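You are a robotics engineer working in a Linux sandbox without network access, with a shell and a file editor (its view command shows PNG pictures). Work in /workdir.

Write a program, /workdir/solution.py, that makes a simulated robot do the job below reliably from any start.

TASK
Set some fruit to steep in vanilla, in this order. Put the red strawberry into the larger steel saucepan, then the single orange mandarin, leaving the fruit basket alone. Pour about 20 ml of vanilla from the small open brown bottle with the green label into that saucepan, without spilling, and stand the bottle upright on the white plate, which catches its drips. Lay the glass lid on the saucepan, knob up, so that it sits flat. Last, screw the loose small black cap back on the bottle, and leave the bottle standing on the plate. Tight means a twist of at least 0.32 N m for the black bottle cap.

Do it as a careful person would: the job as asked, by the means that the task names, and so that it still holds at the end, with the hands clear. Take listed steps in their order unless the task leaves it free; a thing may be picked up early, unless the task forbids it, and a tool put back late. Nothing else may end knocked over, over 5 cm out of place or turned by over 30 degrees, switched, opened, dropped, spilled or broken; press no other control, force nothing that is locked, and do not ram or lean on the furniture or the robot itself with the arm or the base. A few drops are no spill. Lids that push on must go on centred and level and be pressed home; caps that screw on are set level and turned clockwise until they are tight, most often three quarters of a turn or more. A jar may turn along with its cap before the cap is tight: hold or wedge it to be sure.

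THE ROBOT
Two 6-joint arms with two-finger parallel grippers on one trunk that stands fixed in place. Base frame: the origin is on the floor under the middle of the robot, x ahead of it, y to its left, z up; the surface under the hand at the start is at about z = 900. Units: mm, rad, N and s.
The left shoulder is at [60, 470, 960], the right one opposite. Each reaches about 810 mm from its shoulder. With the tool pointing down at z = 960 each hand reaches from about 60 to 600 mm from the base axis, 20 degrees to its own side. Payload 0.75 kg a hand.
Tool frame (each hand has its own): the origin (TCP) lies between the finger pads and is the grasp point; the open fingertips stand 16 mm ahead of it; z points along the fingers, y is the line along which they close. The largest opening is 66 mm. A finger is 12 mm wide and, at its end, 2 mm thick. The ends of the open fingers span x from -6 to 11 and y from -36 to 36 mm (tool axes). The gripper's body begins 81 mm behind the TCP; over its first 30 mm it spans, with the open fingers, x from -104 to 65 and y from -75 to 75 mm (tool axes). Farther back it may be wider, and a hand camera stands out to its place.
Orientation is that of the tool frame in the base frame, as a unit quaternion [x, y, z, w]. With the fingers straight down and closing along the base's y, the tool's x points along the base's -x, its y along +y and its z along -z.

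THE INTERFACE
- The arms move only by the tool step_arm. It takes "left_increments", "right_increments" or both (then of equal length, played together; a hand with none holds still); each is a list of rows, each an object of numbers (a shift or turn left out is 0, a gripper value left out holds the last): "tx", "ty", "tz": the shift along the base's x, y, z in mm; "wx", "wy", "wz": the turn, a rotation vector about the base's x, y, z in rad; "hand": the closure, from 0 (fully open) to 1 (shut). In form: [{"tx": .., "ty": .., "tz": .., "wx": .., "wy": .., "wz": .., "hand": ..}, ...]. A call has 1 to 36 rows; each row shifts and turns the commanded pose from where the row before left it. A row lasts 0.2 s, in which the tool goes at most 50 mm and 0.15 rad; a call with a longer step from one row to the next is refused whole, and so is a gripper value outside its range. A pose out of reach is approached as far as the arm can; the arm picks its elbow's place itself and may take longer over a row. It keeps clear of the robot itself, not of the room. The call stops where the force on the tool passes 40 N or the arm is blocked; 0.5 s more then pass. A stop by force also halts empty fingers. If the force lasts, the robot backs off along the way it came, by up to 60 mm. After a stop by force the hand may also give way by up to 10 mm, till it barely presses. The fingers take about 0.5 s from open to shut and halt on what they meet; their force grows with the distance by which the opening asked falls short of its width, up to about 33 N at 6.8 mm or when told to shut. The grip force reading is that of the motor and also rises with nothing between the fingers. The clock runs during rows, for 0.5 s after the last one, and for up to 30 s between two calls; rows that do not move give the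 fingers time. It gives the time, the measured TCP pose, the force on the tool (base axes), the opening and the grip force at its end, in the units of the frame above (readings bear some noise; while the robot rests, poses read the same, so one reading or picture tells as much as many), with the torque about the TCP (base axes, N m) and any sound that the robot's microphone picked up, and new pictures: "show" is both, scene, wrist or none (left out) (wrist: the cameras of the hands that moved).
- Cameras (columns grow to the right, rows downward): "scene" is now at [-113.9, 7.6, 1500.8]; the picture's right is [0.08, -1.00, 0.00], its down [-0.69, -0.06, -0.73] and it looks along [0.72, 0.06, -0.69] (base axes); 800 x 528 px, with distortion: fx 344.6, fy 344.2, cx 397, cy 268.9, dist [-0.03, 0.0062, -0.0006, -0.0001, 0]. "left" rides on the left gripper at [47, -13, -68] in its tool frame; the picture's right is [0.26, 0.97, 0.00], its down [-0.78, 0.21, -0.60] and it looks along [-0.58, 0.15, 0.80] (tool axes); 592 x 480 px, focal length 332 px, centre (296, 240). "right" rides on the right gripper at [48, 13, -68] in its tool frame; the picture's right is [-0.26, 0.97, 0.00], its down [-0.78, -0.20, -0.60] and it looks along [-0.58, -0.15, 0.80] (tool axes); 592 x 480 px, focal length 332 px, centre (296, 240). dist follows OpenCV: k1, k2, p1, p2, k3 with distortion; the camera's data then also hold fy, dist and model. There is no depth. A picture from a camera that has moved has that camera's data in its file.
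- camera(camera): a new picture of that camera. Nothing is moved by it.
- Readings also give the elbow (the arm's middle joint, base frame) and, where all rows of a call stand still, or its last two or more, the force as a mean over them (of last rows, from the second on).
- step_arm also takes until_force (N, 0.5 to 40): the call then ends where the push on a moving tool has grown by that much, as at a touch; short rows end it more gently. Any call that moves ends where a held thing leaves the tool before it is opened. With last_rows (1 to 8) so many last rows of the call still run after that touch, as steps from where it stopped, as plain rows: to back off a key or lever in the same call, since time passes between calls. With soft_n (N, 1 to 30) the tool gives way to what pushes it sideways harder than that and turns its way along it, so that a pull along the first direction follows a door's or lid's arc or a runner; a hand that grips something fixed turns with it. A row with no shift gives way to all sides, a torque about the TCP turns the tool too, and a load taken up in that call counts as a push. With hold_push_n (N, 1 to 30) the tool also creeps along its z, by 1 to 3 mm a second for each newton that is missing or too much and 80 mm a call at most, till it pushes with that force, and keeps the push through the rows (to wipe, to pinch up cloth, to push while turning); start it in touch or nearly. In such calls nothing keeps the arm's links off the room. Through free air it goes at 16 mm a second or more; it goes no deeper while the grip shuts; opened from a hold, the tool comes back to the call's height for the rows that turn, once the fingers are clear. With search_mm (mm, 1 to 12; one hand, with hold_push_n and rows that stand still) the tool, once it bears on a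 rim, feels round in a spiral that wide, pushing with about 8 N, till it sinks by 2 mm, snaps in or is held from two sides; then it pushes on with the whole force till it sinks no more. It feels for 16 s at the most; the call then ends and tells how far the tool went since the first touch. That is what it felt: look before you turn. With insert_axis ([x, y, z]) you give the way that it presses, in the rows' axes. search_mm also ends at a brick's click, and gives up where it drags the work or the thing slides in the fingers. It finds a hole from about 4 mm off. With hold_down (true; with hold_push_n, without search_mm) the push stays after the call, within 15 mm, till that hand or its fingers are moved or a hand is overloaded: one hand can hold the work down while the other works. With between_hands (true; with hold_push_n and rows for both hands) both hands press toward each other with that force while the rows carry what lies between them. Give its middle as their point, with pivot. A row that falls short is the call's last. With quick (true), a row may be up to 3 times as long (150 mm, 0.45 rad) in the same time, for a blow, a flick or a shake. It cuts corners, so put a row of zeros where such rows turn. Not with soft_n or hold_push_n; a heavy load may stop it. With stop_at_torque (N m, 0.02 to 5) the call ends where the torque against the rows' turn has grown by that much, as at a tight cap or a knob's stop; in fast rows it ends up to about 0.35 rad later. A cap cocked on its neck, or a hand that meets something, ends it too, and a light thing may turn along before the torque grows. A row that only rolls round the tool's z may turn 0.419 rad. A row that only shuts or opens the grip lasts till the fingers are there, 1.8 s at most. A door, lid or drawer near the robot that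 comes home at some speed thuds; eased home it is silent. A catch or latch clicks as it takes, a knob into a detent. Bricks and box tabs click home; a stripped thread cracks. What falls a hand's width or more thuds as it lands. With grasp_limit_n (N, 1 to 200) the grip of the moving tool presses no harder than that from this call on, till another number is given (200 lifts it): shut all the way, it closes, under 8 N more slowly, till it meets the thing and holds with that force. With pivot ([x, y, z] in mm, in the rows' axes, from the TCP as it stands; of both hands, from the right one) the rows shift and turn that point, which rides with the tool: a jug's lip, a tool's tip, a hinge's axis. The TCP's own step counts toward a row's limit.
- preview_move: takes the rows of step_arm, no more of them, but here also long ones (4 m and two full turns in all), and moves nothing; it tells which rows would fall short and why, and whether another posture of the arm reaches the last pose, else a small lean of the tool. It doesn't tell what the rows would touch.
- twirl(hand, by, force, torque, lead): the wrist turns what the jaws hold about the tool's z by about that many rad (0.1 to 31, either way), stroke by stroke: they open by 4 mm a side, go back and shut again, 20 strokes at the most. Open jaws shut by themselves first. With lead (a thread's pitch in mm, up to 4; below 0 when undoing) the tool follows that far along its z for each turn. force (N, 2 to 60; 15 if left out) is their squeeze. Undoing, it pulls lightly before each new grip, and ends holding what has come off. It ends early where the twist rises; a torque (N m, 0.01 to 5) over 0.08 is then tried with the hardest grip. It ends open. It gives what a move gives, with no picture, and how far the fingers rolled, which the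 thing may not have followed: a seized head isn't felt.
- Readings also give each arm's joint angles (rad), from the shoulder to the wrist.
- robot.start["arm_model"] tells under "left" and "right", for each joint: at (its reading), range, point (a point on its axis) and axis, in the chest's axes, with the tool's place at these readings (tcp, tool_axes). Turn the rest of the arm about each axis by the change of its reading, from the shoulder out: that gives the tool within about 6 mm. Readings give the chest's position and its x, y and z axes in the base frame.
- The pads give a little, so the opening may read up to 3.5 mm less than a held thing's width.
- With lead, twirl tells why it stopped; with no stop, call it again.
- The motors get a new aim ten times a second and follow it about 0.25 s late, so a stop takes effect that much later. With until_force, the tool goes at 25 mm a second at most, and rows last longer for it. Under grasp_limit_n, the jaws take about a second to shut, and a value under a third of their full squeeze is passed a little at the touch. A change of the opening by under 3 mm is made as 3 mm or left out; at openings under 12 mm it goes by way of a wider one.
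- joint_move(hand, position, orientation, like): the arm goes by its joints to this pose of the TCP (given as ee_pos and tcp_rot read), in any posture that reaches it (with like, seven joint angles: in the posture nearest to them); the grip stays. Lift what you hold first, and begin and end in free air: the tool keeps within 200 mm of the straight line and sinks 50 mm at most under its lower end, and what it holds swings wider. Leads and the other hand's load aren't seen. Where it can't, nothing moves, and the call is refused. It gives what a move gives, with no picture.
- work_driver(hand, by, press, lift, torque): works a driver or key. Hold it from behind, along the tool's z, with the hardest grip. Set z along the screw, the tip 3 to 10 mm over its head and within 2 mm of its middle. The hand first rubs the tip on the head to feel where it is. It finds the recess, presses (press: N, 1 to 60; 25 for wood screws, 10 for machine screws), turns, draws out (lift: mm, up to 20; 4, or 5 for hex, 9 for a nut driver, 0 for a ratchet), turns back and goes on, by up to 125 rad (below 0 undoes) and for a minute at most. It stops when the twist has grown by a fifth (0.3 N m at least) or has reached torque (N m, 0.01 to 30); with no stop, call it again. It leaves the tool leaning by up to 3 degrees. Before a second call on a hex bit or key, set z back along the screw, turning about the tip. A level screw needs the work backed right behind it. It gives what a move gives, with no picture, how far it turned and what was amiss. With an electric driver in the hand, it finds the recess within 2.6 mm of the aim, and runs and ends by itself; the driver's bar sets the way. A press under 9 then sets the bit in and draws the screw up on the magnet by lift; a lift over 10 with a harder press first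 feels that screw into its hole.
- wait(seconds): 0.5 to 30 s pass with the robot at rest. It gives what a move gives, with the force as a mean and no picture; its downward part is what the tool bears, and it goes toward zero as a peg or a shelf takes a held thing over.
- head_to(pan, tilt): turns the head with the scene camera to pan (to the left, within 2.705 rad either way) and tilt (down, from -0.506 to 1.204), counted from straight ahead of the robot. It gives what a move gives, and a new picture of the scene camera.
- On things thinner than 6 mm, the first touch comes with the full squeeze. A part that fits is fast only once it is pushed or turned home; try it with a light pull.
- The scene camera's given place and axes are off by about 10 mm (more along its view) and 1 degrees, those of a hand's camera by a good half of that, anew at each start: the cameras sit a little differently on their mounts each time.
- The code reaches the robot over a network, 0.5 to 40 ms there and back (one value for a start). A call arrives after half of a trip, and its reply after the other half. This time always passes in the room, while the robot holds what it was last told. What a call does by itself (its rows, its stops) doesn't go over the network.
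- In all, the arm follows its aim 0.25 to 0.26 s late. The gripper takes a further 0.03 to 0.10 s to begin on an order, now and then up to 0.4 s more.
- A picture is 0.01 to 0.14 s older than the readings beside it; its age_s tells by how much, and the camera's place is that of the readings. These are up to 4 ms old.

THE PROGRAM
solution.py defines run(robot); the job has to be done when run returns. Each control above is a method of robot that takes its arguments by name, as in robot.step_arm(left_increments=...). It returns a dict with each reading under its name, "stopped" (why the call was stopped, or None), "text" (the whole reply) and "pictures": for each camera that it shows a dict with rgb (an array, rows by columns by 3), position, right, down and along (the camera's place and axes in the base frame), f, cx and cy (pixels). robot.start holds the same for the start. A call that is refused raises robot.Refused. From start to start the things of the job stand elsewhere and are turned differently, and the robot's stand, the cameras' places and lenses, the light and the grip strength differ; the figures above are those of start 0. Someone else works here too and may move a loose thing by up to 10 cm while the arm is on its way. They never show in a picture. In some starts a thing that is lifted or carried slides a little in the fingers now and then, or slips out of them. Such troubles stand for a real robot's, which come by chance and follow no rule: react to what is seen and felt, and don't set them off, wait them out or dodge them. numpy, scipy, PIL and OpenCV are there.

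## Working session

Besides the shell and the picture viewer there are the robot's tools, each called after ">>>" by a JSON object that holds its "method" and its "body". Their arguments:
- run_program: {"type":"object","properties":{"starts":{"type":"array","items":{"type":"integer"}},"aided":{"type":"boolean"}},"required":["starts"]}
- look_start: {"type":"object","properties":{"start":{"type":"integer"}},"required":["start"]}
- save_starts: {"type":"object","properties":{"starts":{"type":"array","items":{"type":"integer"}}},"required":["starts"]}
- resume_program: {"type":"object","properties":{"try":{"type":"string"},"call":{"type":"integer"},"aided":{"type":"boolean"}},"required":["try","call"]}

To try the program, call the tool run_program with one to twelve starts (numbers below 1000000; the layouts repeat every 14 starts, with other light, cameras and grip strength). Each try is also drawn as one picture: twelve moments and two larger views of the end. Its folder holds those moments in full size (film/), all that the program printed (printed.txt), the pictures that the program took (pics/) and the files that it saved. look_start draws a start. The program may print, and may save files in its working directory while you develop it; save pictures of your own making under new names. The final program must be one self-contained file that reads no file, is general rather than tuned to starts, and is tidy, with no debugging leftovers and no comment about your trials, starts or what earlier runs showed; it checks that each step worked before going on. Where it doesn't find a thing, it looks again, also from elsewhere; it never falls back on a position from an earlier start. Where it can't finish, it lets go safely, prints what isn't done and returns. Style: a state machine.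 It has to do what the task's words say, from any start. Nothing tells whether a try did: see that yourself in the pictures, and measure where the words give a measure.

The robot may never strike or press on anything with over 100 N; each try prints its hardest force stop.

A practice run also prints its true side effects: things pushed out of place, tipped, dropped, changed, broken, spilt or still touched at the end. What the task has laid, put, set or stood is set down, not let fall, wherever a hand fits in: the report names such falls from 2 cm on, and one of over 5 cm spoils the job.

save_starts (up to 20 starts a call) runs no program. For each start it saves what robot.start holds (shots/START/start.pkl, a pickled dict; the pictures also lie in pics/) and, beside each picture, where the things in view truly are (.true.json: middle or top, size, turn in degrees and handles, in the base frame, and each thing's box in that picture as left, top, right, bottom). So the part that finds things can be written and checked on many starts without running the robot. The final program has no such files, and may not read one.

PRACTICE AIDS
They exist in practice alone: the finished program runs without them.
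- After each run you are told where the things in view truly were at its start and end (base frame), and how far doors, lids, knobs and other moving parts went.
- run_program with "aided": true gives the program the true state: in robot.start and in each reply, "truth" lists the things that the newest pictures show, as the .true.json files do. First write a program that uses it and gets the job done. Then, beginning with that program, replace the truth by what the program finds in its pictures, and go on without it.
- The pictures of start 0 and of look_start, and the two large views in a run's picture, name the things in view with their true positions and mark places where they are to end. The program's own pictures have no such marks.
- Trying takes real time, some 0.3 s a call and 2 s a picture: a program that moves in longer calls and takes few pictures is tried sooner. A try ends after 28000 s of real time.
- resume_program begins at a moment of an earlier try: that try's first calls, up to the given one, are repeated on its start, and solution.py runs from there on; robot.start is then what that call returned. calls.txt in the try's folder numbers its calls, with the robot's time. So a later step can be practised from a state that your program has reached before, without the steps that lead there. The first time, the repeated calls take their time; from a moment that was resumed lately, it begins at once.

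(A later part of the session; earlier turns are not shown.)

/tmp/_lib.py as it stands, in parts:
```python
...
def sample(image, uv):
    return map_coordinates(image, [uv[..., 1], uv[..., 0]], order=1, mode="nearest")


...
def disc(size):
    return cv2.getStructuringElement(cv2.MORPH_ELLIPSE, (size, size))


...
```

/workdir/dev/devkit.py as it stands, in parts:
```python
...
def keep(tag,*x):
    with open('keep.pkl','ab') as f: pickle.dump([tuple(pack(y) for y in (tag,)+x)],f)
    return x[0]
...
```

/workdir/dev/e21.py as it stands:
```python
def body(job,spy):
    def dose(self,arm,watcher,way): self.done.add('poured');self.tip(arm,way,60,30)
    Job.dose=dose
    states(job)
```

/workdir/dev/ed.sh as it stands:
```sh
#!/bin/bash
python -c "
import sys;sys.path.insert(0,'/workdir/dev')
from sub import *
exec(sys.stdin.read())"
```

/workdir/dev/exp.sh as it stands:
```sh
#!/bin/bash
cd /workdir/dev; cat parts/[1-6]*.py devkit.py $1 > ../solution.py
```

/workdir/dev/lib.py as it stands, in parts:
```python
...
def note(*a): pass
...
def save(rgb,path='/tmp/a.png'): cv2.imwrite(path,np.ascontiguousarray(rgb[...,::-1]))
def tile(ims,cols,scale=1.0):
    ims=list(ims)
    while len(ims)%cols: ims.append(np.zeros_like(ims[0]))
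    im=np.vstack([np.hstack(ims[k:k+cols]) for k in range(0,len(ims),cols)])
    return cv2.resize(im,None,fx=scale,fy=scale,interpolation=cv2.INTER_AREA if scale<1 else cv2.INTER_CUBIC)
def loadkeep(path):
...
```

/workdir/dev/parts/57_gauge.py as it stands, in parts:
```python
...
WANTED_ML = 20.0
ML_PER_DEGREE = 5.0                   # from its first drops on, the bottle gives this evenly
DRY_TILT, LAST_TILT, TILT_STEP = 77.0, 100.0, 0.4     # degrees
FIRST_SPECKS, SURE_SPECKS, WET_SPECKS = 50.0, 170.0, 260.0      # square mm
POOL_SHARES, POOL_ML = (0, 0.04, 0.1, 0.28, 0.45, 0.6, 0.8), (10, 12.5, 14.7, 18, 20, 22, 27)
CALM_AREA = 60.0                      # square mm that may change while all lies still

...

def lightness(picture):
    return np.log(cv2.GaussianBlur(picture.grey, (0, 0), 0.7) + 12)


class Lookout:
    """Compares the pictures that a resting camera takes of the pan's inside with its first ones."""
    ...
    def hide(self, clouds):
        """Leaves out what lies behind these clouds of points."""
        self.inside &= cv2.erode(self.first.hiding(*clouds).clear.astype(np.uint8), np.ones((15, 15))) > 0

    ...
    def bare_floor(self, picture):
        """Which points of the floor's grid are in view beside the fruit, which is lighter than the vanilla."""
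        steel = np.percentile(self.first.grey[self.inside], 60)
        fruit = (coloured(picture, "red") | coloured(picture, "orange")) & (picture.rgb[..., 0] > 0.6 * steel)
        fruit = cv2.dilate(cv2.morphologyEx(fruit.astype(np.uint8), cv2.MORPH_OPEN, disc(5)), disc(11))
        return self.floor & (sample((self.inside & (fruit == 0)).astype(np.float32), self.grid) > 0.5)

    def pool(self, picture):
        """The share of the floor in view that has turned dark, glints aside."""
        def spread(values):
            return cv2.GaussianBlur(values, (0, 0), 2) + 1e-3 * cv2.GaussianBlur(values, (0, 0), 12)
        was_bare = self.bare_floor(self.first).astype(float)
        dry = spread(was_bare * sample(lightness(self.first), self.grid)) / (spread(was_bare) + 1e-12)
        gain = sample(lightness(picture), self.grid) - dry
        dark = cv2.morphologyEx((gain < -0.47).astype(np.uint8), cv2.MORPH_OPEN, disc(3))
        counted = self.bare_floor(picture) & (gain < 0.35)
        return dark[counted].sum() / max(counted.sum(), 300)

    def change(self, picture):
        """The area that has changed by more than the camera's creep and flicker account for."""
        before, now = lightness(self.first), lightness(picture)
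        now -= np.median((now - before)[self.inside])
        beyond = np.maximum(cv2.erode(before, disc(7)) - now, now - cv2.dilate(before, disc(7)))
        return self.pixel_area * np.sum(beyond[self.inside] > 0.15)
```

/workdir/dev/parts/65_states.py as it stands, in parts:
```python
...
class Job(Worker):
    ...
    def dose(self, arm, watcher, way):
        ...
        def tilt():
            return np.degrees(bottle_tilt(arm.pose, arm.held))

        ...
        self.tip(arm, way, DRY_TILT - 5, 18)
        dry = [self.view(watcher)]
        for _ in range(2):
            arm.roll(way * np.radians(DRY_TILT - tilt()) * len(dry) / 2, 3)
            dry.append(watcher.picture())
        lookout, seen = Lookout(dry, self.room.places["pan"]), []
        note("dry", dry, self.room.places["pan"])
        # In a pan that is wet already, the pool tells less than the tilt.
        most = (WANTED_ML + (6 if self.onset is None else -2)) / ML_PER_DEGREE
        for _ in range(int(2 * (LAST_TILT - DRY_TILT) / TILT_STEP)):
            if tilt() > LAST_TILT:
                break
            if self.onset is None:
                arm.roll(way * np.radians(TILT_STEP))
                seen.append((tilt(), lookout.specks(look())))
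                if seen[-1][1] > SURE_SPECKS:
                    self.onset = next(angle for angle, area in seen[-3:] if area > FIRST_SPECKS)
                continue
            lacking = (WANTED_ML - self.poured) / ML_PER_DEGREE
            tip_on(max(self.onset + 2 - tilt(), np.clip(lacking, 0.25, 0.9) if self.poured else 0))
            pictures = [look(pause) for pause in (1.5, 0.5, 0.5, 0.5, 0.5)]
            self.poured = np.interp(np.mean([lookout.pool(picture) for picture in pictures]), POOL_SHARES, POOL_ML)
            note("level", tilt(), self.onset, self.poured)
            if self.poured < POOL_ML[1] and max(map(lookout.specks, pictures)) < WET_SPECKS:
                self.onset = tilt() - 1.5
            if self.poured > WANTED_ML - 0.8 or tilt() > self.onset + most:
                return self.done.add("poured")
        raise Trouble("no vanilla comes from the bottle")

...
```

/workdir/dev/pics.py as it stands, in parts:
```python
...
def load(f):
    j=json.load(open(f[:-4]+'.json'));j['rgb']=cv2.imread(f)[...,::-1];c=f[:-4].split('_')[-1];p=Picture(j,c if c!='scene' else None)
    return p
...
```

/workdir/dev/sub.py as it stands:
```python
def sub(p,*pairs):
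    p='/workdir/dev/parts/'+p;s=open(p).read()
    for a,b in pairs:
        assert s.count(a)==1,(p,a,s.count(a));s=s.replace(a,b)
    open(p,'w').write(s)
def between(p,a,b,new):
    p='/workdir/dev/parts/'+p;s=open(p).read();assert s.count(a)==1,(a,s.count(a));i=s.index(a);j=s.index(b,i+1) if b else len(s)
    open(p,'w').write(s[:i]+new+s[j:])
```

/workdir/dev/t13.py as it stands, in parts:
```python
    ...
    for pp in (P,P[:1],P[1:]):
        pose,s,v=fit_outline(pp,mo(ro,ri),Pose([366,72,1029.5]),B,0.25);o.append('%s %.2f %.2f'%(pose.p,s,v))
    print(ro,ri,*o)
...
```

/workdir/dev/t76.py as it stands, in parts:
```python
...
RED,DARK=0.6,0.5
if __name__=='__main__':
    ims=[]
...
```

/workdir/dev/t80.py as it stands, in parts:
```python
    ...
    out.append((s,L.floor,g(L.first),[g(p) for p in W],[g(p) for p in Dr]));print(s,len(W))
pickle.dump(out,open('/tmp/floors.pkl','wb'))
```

```bash
cd /workdir/dev; cat > t81.py <<'E'
from lib import *
import sys
F=pickle.load(open('/tmp/floors.pkl','rb'))
def spread(values,weights,narrow):
    def blur(x): return cv2.GaussianBlur(x,(0,0),narrow)+1e-3*cv2.GaussianBlur(x,(0,0),12)
    return blur(values*weights)/(blur(weights)+1e-12)
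def pool(first,now):
    was=first['bare'].astype(float)
    dry=spread(first['l'],was,4)
    l=cv2.morphologyEx(now['l'].astype(np.float32),cv2.MORPH_CLOSE,disc(3))
    steel=np.percentile(first['l'][first['bare']],80)
    counted=now['bare']&(l<np.maximum(dry,steel)+0.2)
    hi,lo=cv2.dilate(l,disc(5)),cv2.erode(l,disc(5))
    ok=cv2.erode(counted.astype(np.uint8),disc(5))>0
    edge=(ok&(hi-lo>0.4)).astype(float)
    b=lambda x:cv2.GaussianBlur(x,(0,0),12)
    T=(b(edge*(hi+lo)/2)+0.01*(dry-0.6))/(b(edge)+0.01)
    dark=cv2.morphologyEx((l<T).astype(np.uint8),cv2.MORPH_OPEN,disc(3))>0
    return dark[counted].sum()/max(counted.sum(),300),dark,counted,edge
if __name__=='__main__':
    ims=[]
    for s,floor,first,W,Dr in F:
        r=[pool(first,w) for w in W];print(s,'dry',np.array([pool(first,w)[0] for w in Dr]),'new',np.array([np.mean([x[0] for x in r[k:k+5]]) for k in range(0,len(r),5)] if len(r)>4 else [x[0] for x in r]),'old',np.array([np.mean([x['old'] for x in W[k:k+5]]) for k in range(0,len(r),5)] if len(r)>4 else [x['old'] for x in W]))
        for w,x in list(zip(W,r))[-2 if len(W)>4 else -1:]:
            im=(255*(w['rgb']/255.)**0.7).astype(np.uint8);im[~floor]//=4;im=cv2.resize(im,None,fx=1.6,fy=1.6,interpolation=cv2.INTER_CUBIC)
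            m=cv2.resize((x[1]&x[2]).astype(np.uint8),None,fx=1.6,fy=1.6,interpolation=cv2.INTER_NEAREST)
            cv2.drawContours(im,cv2.findContours(m,cv2.RETR_LIST,cv2.CHAIN_APPROX_NONE)[0],-1,(0,255,0),1)
            cv2.putText(im,'%s %.2f %.2f'%(s.replace('_start',':'),x[0],w['old']),(1,11),0,0.42,(255,255,0),1);ims.append(im)
    save(tile(ims,9,1))
E
python t81.py
```

```text
41 dry [0. 0. 0.] new [0.05 0.45 0.78] old [0.05 0.37 0.83]
42 dry [0.22 0.37 0.26] new [0.27 0.63] old [0.27 0.63]
44 dry [0.01 0.03 0.01] new [0.23] old [0.5]
45 dry [0.02 0.02 0.04] new [0.1  0.22 0.45] old [0.07 0.19 0.43]
46 dry [0.01 0.   0.09] new [0.12 0.46] old [0.1  0.44]
47 dry [0.04 0.04 0.04] new [0.11 0.33 0.59] old [0.1  0.35 0.56]
50 dry [0. 0. 0.] new [0.32 0.35 0.36 0.42] old [0.34 0.37 0.36 0.43]
52 dry [0.   0.01 0.  ] new [0.25 0.55] old [0.22 0.49]
036_start0 dry [0.17 0.17 0.16] new [0.24] old [0.33]
036_start7 dry [0.04 0.04 0.04] new [0.75] old [0.76]
036_start8 dry [0.   0.01 0.01] new [0.46] old [0.53]
036_start9 dry [0.   0.02 0.04] new [0.25] old [0.29]
038_start10 dry [0.04 0.05 0.04] new [0.01 0.09 0.35 0.75] old [0.01 0.1  0.29 0.75]
038_start12 dry [0.08 0.08 0.08] new [0.16 0.54 0.49 0.73] old [0.16 0.42 0.48 0.72]
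038_start3 dry [0.05 0.06 0.05] new [0.05 0.09 0.27 0.78] old [0.04 0.11 0.27 0.77]
038_start31 dry [0. 0. 0.] new [0.05 0.44 0.65 0.54] old [0.06 0.44 0.7  0.55]
038_start8 dry [0. 0. 0.] new [0.04 0.37 0.47 0.78] old [0.03 0.39 0.45 0.81]
042_start17 dry [0.06 0.06 0.06] new [0.69] old [0.68]
042_start24 dry [0.01 0.01 0.01] new [0.47] old [0.47]
042_start25 dry [0.02 0.01 0.02] new [0.45] old [0.45]
042_start26 dry [0.03 0.02 0.04] new [0.63] old [0.64]
045_start17 dry [0.13 0.14 0.12] new [0.41] old [0.43]
045_start27 dry [0. 0. 0.] new [0.25] old [0.27]
045_start30 dry [0.11 0.14 0.2 ] new [0.3] old [0.4]
045_start32 dry [0.08 0.07 0.05] new [0.51] old [0.58]
048_start28 dry [0.16 0.17 0.19] new [0.47] old [0.46]
048_start33 dry [0.05 0.05 0.05] new [0.42] old [0.41]
048_start34 dry [0.06 0.07 0.06] new [0.51] old [0.62]
048_start36 dry [0.06 0.11 0.09] new [0.71] old [0.72]
049_start29 dry [0. 0. 0.] new [0.68 0.66] old [0.71 0.66]
049_start35 dry [0.04 0.04 0.04] new [0.28 0.26] old [0.24 0.27]
049_start37 dry [0.01 0.01 0.01] new [0.59 0.7 ] old [0.63 0.71]
049_start38 dry [0.   0.01 0.  ] new [0.5  0.36] old [0.51 0.36]
049_start39 dry [0. 0. 0.] new [0.35 0.71] old [0.35 0.68]
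049_start40 dry [0.   0.01 0.  ] new [0.39 0.52] old [0.39 0.54]
050_start100 dry [0. 0. 0.] new [0.49 0.61] old [0.48 0.68]
050_start101 dry [0.03 0.03 0.03] new [0.22 0.37] old [0.29 0.45]
050_start102 dry [0.04 0.06 0.05] new [0.38 0.56] old [0.42 0.54]
050_start103 dry [0.07 0.09 0.09] new [0.46 0.49] old [0.52 0.52]
050_start104 dry [0.01 0.03 0.  ] new [0.4  0.67] old [0.41 0.66]
050_start105 dry [0.   0.   0.01] new [0.4  0.44] old [0.43 0.48]
050_start106 dry [0.02 0.02 0.02] new [0.33 0.24] old [0.34 0.19]
050_start107 dry [0.04 0.03 0.03] new [0.44 0.75] old [0.5  0.81]
050_start108 dry [0.01 0.   0.01] new [0.15 0.3 ] old [0.14 0.29]
050_start109 dry [0.   0.   0.01] new [0.37 0.71] old [0.37 0.73]
```

View /tmp/a.png

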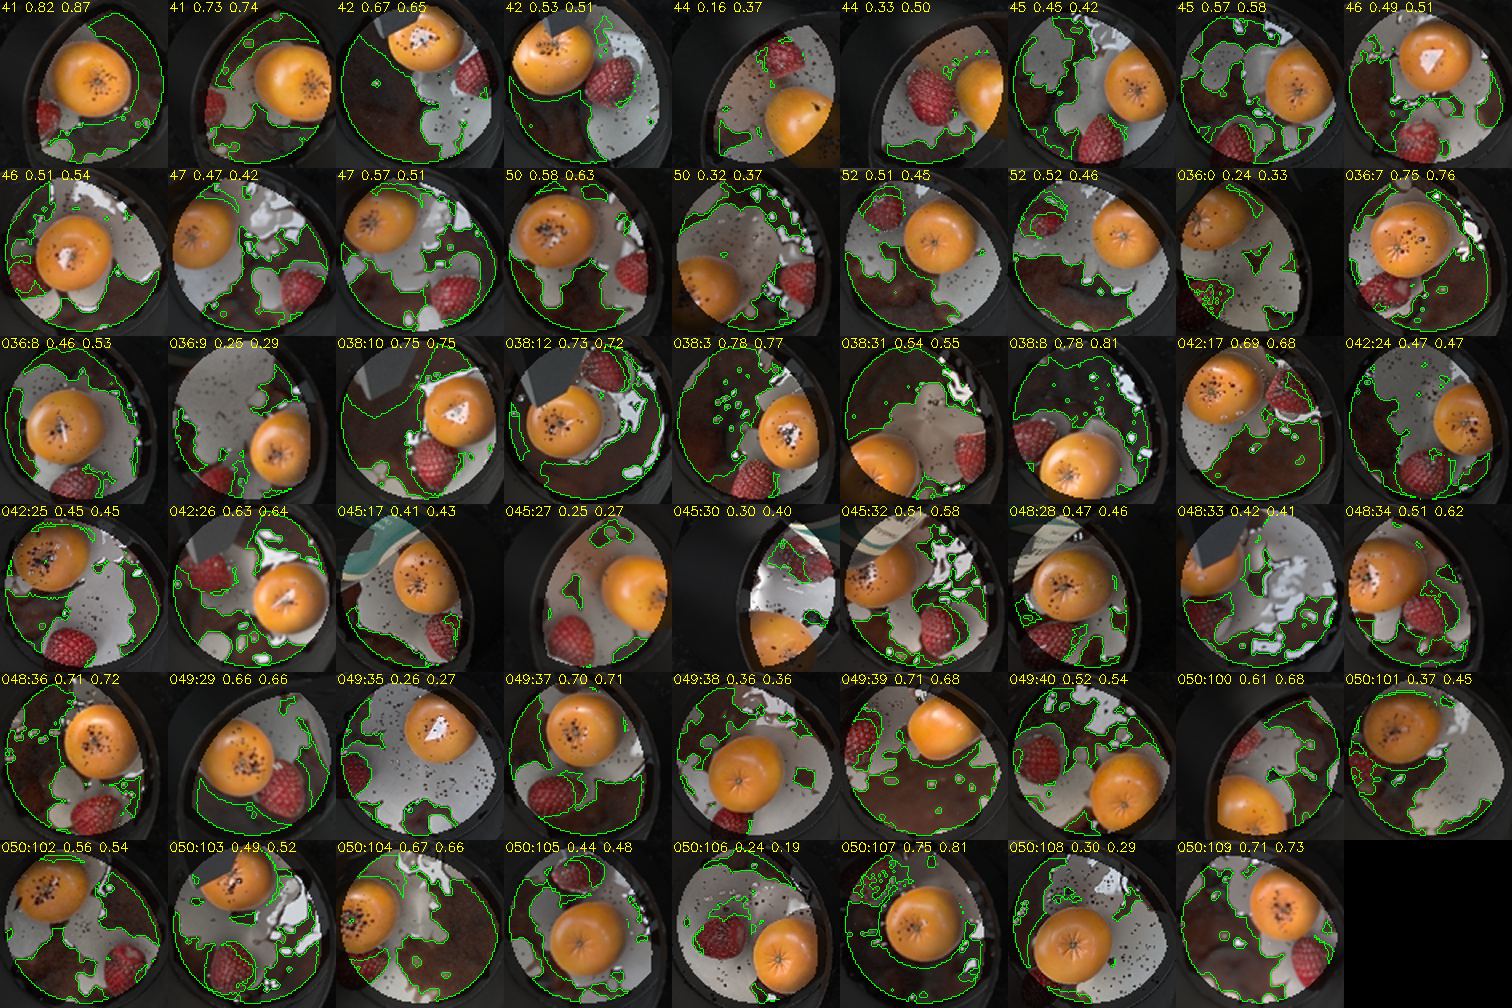

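```bash
cd /workdir/dev; python - <<'E'
import re
s=open('t81.py').read()
s=s.replace("dry=spread(first['l'],was,4)","dry=spread(first['l'],was,2)")
s=s.replace("counted=now['bare']&(l<np.maximum(dry,steel)+0.2)","counted=now['bare']&(l<dry+0.35)")
s=s.replace("(l<T)","(l<np.minimum(T,dry-0.4))")
open('t81.py','w').write(s)
E
python t81.py | head -20
```

```text
41 dry [0. 0. 0.] new [0.05 0.37 0.8 ] old [0.05 0.37 0.83]
42 dry [0.   0.01 0.  ] new [0.27 0.62] old [0.27 0.63]
44 dry [0.01 0.02 0.01] new [0.25] old [0.5]
45 dry [0. 0. 0.] new [0.06 0.19 0.42] old [0.07 0.19 0.43]
46 dry [0. 0. 0.] new [0.1  0.43] old [0.1  0.44]
47 dry [0. 0. 0.] new [0.1  0.34 0.54] old [0.1  0.35 0.56]
50 dry [0. 0. 0.] new [0.32 0.35 0.35 0.4 ] old [0.34 0.37 0.36 0.43]
52 dry [0. 0. 0.] new [0.21 0.49] old [0.22 0.49]
036_start0 dry [0. 0. 0.] new [0.27] old [0.33]
036_start7 dry [0. 0. 0.] new [0.72] old [0.76]
036_start8 dry [0. 0. 0.] new [0.52] old [0.53]
036_start9 dry [0. 0. 0.] new [0.24] old [0.29]
038_start10 dry [0. 0. 0.] new [0.01 0.1  0.29 0.75] old [0.01 0.1  0.29 0.75]
038_start12 dry [0. 0. 0.] new [0.15 0.42 0.47 0.69] old [0.16 0.42 0.48 0.72]
038_start3 dry [0. 0. 0.] new [0.04 0.09 0.26 0.75] old [0.04 0.11 0.27 0.77]
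038_start31 dry [0. 0. 0.] new [0.04 0.4  0.67 0.55] old [0.06 0.44 0.7  0.55]
038_start8 dry [0. 0. 0.] new [0.03 0.37 0.44 0.79] old [0.03 0.39 0.45 0.81]
042_start17 dry [0. 0. 0.] new [0.66] old [0.68]
042_start24 dry [0. 0. 0.] new [0.45] old [0.47]
042_start25 dry [0. 0. 0.] new [0.44] old [0.45]
```

```bash
cd /workdir/dev; python - <<'E'
import numpy as np
d=np.array([[.8,3,23],[.62,2.9,23],[.25,2,12],[.42,4.2,22],[.43,2.7,22],[.54,3.5,23],[.4,3.2,23],[.49,2.45,17],[.27,3.6,15],[.75,3.6,29],[.27,3.4,17],[.72,3.4,23],[.52,3.4,22],[.24,3.4,19]])
for f in (lambda p:p,np.sqrt):
    A=np.c_[np.ones(len(d)),f(d[:,0]),d[:,1]];c=np.linalg.lstsq(A,d[:,2],rcond=None)[0];print(c,np.round(A@c-d[:,2],1),np.std(A@c-d[:,2]))
E
```

```text
[ 3.27827413 16.31746704  3.00448678] [ 2.3 -0.9  1.4  0.8 -3.6 -0.4 -3.6  1.6  3.5 -2.7  0.9  2.2 -0.  -1.6] 2.1550276117835154
[-4.23439256 22.77627359  2.96095715] [ 2.  -0.7  1.1  1.  -3.3 -0.1 -3.4  2.   3.3 -2.9  0.7  2.2  0.3 -2. ] 2.081857428389375
```

```bash
cd /workdir/dev; ./ed.sh <<'E'
sub('57_gauge.py',
("""ML_PER_DEGREE = 5.0                   # from its first drops on, the bottle gives this evenly
""","""ML_PER_DEGREE = 8.0                   # the most that the bottle gives as it is tipped on
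"""),
("""POOL_SHARES, POOL_ML = (0, 0.04, 0.1, 0.28, 0.45, 0.6, 0.8), (10, 12.5, 14.7, 18, 20, 22, 27)
""",""),
("""def lightness(picture):""",'''def amount(share, degrees):
    """The ml in the pan, by the share of its floor that the pool covers and the tilt past the first drops."""
    return 23 * np.sqrt(share) + 3 * degrees - 4.3


def lightness(picture):'''))
between('57_gauge.py','    def pool(self, picture):','    def change(self',
'''    def pool(self, picture):
        """The share of the floor in view that has turned dark, glints aside. Unlike shadows, pools have sharp edges."""
        def spread(values, near=1.0):
            return near * cv2.GaussianBlur(values, (0, 0), 2) + 1e-3 * cv2.GaussianBlur(values, (0, 0), 12)
        was_bare = self.bare_floor(self.first).astype(float)
        dry = spread(was_bare * sample(lightness(self.first), self.grid)) / (spread(was_bare) + 1e-12)
        now = cv2.morphologyEx(sample(lightness(picture), self.grid).astype(np.float32), cv2.MORPH_CLOSE, disc(3))
        counted = self.bare_floor(picture) & (now < dry + 0.35)
        high, low = cv2.dilate(now, disc(5)), cv2.erode(now, disc(5))
        edges = cv2.erode(counted.astype(float), disc(5)) * (high - low > 0.4)
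        at_edges = (spread(edges * (high + low) / 2, 0) + 1e-5 * (dry - 0.6)) / (spread(edges, 0) + 1e-5)
        dark = cv2.morphologyEx((now < np.minimum(at_edges, dry - 0.4)).astype(np.uint8), cv2.MORPH_OPEN, disc(3))
        return dark[counted].sum() / max(counted.sum(), 300)

''')
sub('65_states.py',
("most = (WANTED_ML + (6 if self.onset is None else -2)) / ML_PER_DEGREE","most = 4.6 if self.onset is None else 3.2"),
("""            self.poured = np.interp(np.mean([lookout.pool(picture) for picture in pictures]), POOL_SHARES, POOL_ML)
            note("level", tilt(), self.onset, self.poured)
            if self.poured < POOL_ML[1] and max(map(lookout.specks, pictures)) < WET_SPECKS:
                self.onset = tilt() - 1.5
            if self.poured > WANTED_ML - 0.8 or""","""            share = np.mean([lookout.pool(picture) for picture in pictures])
            if share < 0.04 and max(map(lookout.specks, pictures)) < WET_SPECKS:
                self.onset = tilt() - 1.5
            self.poured = amount(share, tilt() - self.onset)
            note("level", tilt(), self.onset, share, self.poured)
            if self.poured > WANTED_ML - 1.5 or"""))
E
grep -n "def between" -A8 sub.py; grep -n "def pool" -A18 parts/57_gauge.py; python - <<'E'
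import sys;sys.path.insert(0,'/workdir/dev')
from lib import *
for s in '44 52'.split():
    K=loadkeep('/workdir/runs/055_start%s/keep.pkl'%s)
    dry=[k for k in K if k[0]=='dry'];P=[k for k in K if k[0]=='pour']
    L=Lookout([k[1] for k in dry],dry[0][2])
    for k in P: L.hide(k[3])
    print(np.array([L.pool(k[1]) for k in P[-12:]]))
E
```

```text
6:def between(p,a,b,new):
7-    p='/workdir/dev/parts/'+p;s=open(p).read();assert s.count(a)==1,(a,s.count(a));i=s.index(a);j=s.index(b,i+1) if b else len(s)
8-    open(p,'w').write(s[:i]+new+s[j:])
63:    def pool(self, picture):
64-        """The share of the floor in view that has turned dark, glints aside. Unlike shadows, pools have sharp edges."""
65-        def spread(values, near=1.0):
66-            return near * cv2.GaussianBlur(values, (0, 0), 2) + 1e-3 * cv2.GaussianBlur(values, (0, 0), 12)
67-        was_bare = self.bare_floor(self.first).astype(float)
68-        dry = spread(was_bare * sample(lightness(self.first), self.grid)) / (spread(was_bare) + 1e-12)
69-        now = cv2.morphologyEx(sample(lightness(picture), self.grid).astype(np.float32), cv2.MORPH_CLOSE, disc(3))
70-        counted = self.bare_floor(picture) & (now < dry + 0.35)
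71-        high, low = cv2.dilate(now, disc(5)), cv2.erode(now, disc(5))
72-        edges = cv2.erode(counted.astype(float), disc(5)) * (high - low > 0.4)
73-        at_edges = (spread(edges * (high + low) / 2, 0) + 1e-5 * (dry - 0.6)) / (spread(edges, 0) + 1e-5)
74-        dark = cv2.morphologyEx((now < np.minimum(at_edges, dry - 0.4)).astype(np.uint8), cv2.MORPH_OPEN, disc(3))
75-        return dark[counted].sum() / max(counted.sum(), 300)
76-
77-    def change(self, picture):
78-        """The area that has changed by more than the camera's creep and flicker account for."""
79-        before, now = lightness(self.first), lightness(picture)
80-        now -= np.median((now - before)[self.inside])
81-        beyond = np.maximum(cv2.erode(before, disc(7)) - now, now - cv2.dilate(before, disc(7)))
[0.   0.01 0.02 0.01 0.02 0.   0.04 0.19 0.24 0.27 0.16 0.4 ]
[0.   0.   0.13 0.28 0.31 0.14 0.21 0.5  0.5  0.54 0.45 0.47]
```

```bash
cd /workdir/dev; grep -h "took strawberry" ../runs/0[345]*/log.txt | awk '{print $6}' | sort | tr '\n' ' '; echo; grep -n "GRIPS = " -B22 -A16 parts/55_plans.py; grep -l "held thing left" ../runs/*/printed.txt ../runs/*/log.txt 2>/dev/null; ls ../runs/055_start42 ../runs/055_start42/pics | head -30; sed -n 90,100p ../runs/055_start42/calls.txt | cut -c1-200
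```

```text
w28.8 w30.4 w30.8 w31.2 w31.3 w31.3 w31.3 w31.4 w31.8 w31.9 w31.9 w31.9 w31.9 w32.0 w32.0 w32.0 w32.1 w32.3 w32.4 w32.5 w32.5 w32.6 w32.6 w32.8 w33.0 w33.0 w33.0 w33.0 w33.0 w33.1 w33.2 w33.2 w33.3 w33.4 w33.5 w33.6 w33.7 w33.8 w33.8 w33.9 w34.0 w34.0 w34.0 w34.0 w34.1 w34.3 w34.3 w34.4 w34.7 w34.8 w35.0 w35.1 w35.2 w35.2 w35.3 w35.3 w35.4 w35.4 w35.5 w35.5 w35.6 w35.6 w35.6 w35.6 w35.6 w35.7 w35.7 w35.8 w35.8 w35.9 w35.9 w35.9 w35.9 w36.0 w36.0 w36.0 w36.0 w36.1 w36.1 w36.2 w36.2 w36.2 w36.3 w36.5 w36.5 w36.6 w36.7 w37.0 w37.1 
3-# ----------------------------------------------------------------------------------------------
4-
5-class Grip:
6-    """How a thing is held: pinched at this height over its underside, this far ahead of the TCP.
7-
8-    The fingers then stand at this width, and the thing may turn in them by about swivel. One with
9-    a rim of some radius is pinched there, by a hand that is rolled a quarter turn.
10-    """
11-
12-    def __init__(self, height, depth, width, force, precision, swivel, tilts, aside=3.0, rim=0.0):
13-        self.height, self.pinch, self.width, self.force = height, np.array([aside, 0, depth]), width, force
14-        self.precision, self.swivel, self.tilts, self.rim = precision, swivel, np.radians(tilts), rim
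15-
16-    def fits(self, opening):
17-        return abs(opening - self.width) < max(0.27 * self.width, 4) and opening < MAX_OPENING - 1
18-
19-    def hold(self, tilt):
20-        """The thing's pose in the tool frame."""
21-        axes = tool_axes(0, tilt, np.pi / 2 if self.rim else 0)
22-        return Pose([-self.rim, 0, self.height] - axes @ self.pinch, axes).inverse()
23-
24-
25:GRIPS = {"strawberry": Grip(18.5, 11.5, 35, 5, 1.5, 0.0, (0, 12, 24, 36), 5.0),
26-         "mandarin": Grip(24, 11, 60, 5, 1.4, 0.0, (0, 12, 24, 36, 48), 5.0),
27-         "bottle": Grip(40, 1, 47, 200, 1.8, 0.05, (60,)),
28-         "lid": Grip(KNOB_HEIGHT, 5, 39, 200, 1.4, 0.02, (0, 15, 30, 40, 48, 55, 60, 65, 70)),
29-         "cap": Grip(8.5, 10, 26, 12, 1.1, 0.02, (0, 4, 8), 0.5),
30-         "pan": Grip(PAN_HEIGHT - 1, 8, 5, 20, 1.5, 0.0, (36, 43, 50, 58), rim=PAN_RIM - 2.5)}
31-STEADYING = Grip(61, 7, 47, 200, 1.8, 0.05, (75,)).hold(np.radians(75))
32-TWISTING = Grip(8.5, 4, 26, 12, 1.1, 0.02, (0,), 2.5).hold(0)
33-STANDOFF, LIFT = 55.0, 22.0
34-PAN_IN_REACH = 655.0    # up to this far from a shoulder, the hand gets down to the pan's floor
35-PAN_LEEWAY = 44.0       # how far from its own place the pan may be left
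36-
37-
38-def leaned_out(hand, pose, most=0.3):
39-    """The pose, with the hand leaning outward as far as the arm needs to reach it."""
40-    axis = np.cross(heading(bearing(hand, pose.p)), UP)
41-    for lean in np.arange(0, most + 0.01, 0.03):
../runs/031_start14/printed.txt
../runs/033_start19/printed.txt
../runs/038_start17/printed.txt
../runs/042_start17/printed.txt
../runs/042_start26/printed.txt
../runs/045_start30/printed.txt
../runs/050_start105/printed.txt
../runs/055_start42/printed.txt
../runs/031_start14/log.txt
../runs/033_start19/log.txt
../runs/034_start9/log.txt
../runs/038_start17/log.txt
../runs/042_start17/log.txt
../runs/042_start26/log.txt
../runs/045_start30/log.txt
../runs/055_start42/log.txt
../runs/055_start42:
calls.txt
film
film.png
keep.pkl
log.txt
map.pkl
pics
printed.txt
solution.py
state_101.pkl
state_114.pkl
state_129.pkl
state_142.pkl
state_257.pkl
state_43.pkl
state_57.pkl
state_60.pkl
state_81.pkl
state_94.pkl
state_96.pkl
state_99.pkl

../runs/055_start42/pics:
000_left.json
000_left.png
000_right.json
000_right.png
000_scene.json
000_scene.png
90 156.0 s camera
91 157.1 s step_arm
92 161.5 s step_arm
93 163.8 s step_arm
94 163.8 s camera
95 164.0 s camera
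96 167.4 s step_arm
97 168.7 s step_arm
98 170.6 s step_arm
99 172.0 s step_arm
100 177.7 s step_arm
```

```bash
cd /workdir/dev; for r in 031_start14 033_start19 034_start9 038_start17 042_start17 042_start26 045_start30 050_start105 055_start42; do echo "== $r"; grep -E "held thing|thud|side effects" ../runs/$r/printed.txt | cut -c1-170 | head -4; done; ls ../runs | grep -c start; ls ../runs/042_start26; ls /workdir /workdir/runs | head -20
```

```text
== 031_start14
lay_lid: the left arm was stopped: stopped in row 8 (left hand): the held thing left the tool; the commanded pose is now the measured one
== 033_start19
lay_lid: the left arm was stopped: stopped in row 9 (left hand): the held thing left the tool; the commanded pose is now the measured one
== 034_start9
== 038_start17
pour: the right arm was stopped: stopped in row 4 (right hand): the held thing left the tool; the commanded pose is now the measured one
== 042_start17
[285 433] heard: thud
seat_cap: the right arm was stopped: stopped in row 15 (right hand): the held thing left the tool; the commanded pose is now the measured one
== 042_start26
[99 162] heard: thud
lower_fruit: the left arm was stopped: stopped in row 9 (left hand): the held thing left the tool; the commanded pose is now the measured one
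== 045_start30
take_bottle: the left arm was stopped: stopped in row 9 (left hand): the held thing left the tool; the commanded pose is now the measured one
== 050_start105
While clearing the hands: the left arm was stopped: stopped in row 35 (left hand): the held thing left the tool; the commanded pose is now the measured one.
== 055_start42
[96 167] heard: thud
lower_fruit: the left arm was stopped: stopped in row 9 (left hand): the held thing left the tool; the commanded pose is now the measured one
151
calls.txt
film
film.png
keep.pkl
log.txt
map.pkl
pics
printed.txt
solution.py
state_101.pkl
state_116.pkl
state_132.pkl
state_145.pkl
state_159.pkl
state_173.pkl
state_234.pkl
state_246.pkl
state_263.pkl
state_282.pkl
state_296.pkl
state_310.pkl
state_333.pkl
state_411.pkl
state_418.pkl
state_43.pkl
state_56.pkl
state_59.pkl
state_80.pkl
state_97.pkl
state_99.pkl
/workdir:
dev
pics
runs
shots
solution.py
start0

/workdir/runs:
002_start0
003_start0
004_start0
005_start0
005_start1
005_start13
005_start2
005_start5
005_start6
005_start8
```

```bash
cd /workdir/dev; grep -B4 -A8 "held thing left" ../runs/042_start26/log.txt | cut -c1-170 | head -24; ls ../runs/055_start42/film; for r in 031_start14 033_start19 045_start30; do grep -B3 -A4 -m1 "held thing left" ../runs/$r/log.txt | cut -c1-150; echo; done
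```

```text
[89 147]   align strawberry True [1.5 1.2 0. ] [0. 0. 0.] 0.63 1.00 ([372.0, 0.0, 928.0], 0)
[94 152]   settled left [-0.6  0.3 -0.9] [ 0.5 -0.  -0. ] 4
[95 156]   took strawberry left w31.9 tilt 12 [-0.2  0.7 -2.4] [ 0.5 -0.   0. ]
[97 159] STATE lower_fruit
[99 162] STOP stopped in row 9 (left hand): the held thing left the tool; the commanded pose is now the measu spans [505, 572]
[99 162] heard: thud
[99 162] TROUBLE lower_fruit the left arm was stopped: stopped in row 9 (left hand): the held thing left the tool; the commanded pose is now the measured one
[99 162] STATE recover
[101 165] STATE take_fruit
[103 168]     fit strawberry [375.    1.1 906. ] [375.    1.1 906. ] -0.15 0.69
[103 168]     fit strawberry [423.4  -8.4 906. ] [424.5  -9.3 906. ] 1.02 1.00
[103 168]   sight strawberry [424.5  -9.3 906. ] truth ([424.0, -8.0, 922.0], 97) [651]
[107 172]   align strawberry True [-0.4 -0.4  0. ] [0. 0. 0.] 0.86 1.00 ([424.0, -8.0, 922.0], 97)
[108 174]   settled left [1.6 0.5 0.7] [ 0.1 -0.2 -0. ] 0
[110 175]   align strawberry False [ 0.2 -0.2  0. ] [0. 0. 0.] 0.67 1.00 ([424.0, -8.0, 922.0], 97)
00_0s.png
01_21s.png
02_58s.png
03_88s.png
04_112s.png
05_135s.png
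06_161s.png
07_185s.png
08_224s.png
09_248s.png
10_307s.png
11_363s.png
[189 309] STATE lay_lid
[192 315]     fit pan [572.1  44.6 900. ] [572.2  44.5 900. ] 0.93 0.92
[192 315]   sight pan [572.2  44.5 900. ] truth ([656.0, 40.0, 949.0], 0, -4.0) [2033]
[193 318] STOP stopped in row 8 (left hand): the held thing left the tool; the commanded pose is now the measu spans [565, 472]
[193 318] TROUBLE lay_lid the left arm was stopped: stopped in row 8 (left hand): the held thing left the tool; the commanded pose is now the measured
[193 318] STATE recover
[196 322] STATE take_lid
[199 331]     fit lid [400.2 244.8 900. ] [399.6 242.3 900. ] 0.21 0.73

[184 300]   took lid left w40.0 tilt 48 [-0.7  0.7 -0.9] [-0.1  0.4 -0.1]
[186 302]   hold lid w40.0 [ 0.1 -0.   0.3] [ 0.1 -0.3 -0.1] 0.78 0.75 False ([384.0, 231.0, 943.0], 1)
[186 302] STATE lay_lid
[188 305] STOP stopped in row 9 (left hand): the held thing left the tool; the commanded pose is now the measu spans [505, 462]
[188 305] TROUBLE lay_lid the left arm was stopped: stopped in row 9 (left hand): the held thing left the tool; the commanded pose is now the measured
[188 305] STATE recover
[191 309] STATE take_lid
[193 313]     fit lid [377.8 230.4 900. ] [379.3 232.1 900. ] 0.86 0.71

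[98 173]   align bottle True [-0.1  0.7  0. ] [-0.1  0.2  0.1] 0.79 0.95 ([485.0, -83.0, 962.0], 0)
[99 174]   settled left [-0.1  0.1 -0.6] [ 0.4  0.  -0.3] 1
[100 175]   took bottle left w47.0 tilt 60 [-0.1  0.1 -0.6] [ 0.4 -0.  -0.3]
[101 178] STOP stopped in row 9 (left hand): the held thing left the tool; the commanded pose is now the measu spans [502, 555]
[101 178] TROUBLE take_bottle the left arm was stopped: stopped in row 9 (left hand): the held thing left the tool; the commanded pose is now the meas
[101 178] STATE recover
[104 184] STATE take_bottle
[107 191]     fit bottle [486.2 -85.9 900. ] [485.4 -77.9 900. ] 0.90 1.00
```

```bash
cd /workdir/dev; ./exp.sh e21.py; cat an.sh
```

```text
#!/bin/bash
# an.sh RUN : anomalies
for d in /workdir/runs/$1*; do echo "== $(basename $d)"; grep -E 'TROUBLE|TRUTH moved|descended|glance|STOP' $d/log.txt | grep -v 'passed its limit\|torque' | sed 's/tcp.*//' | cut -c1-${2:-130}; done
```

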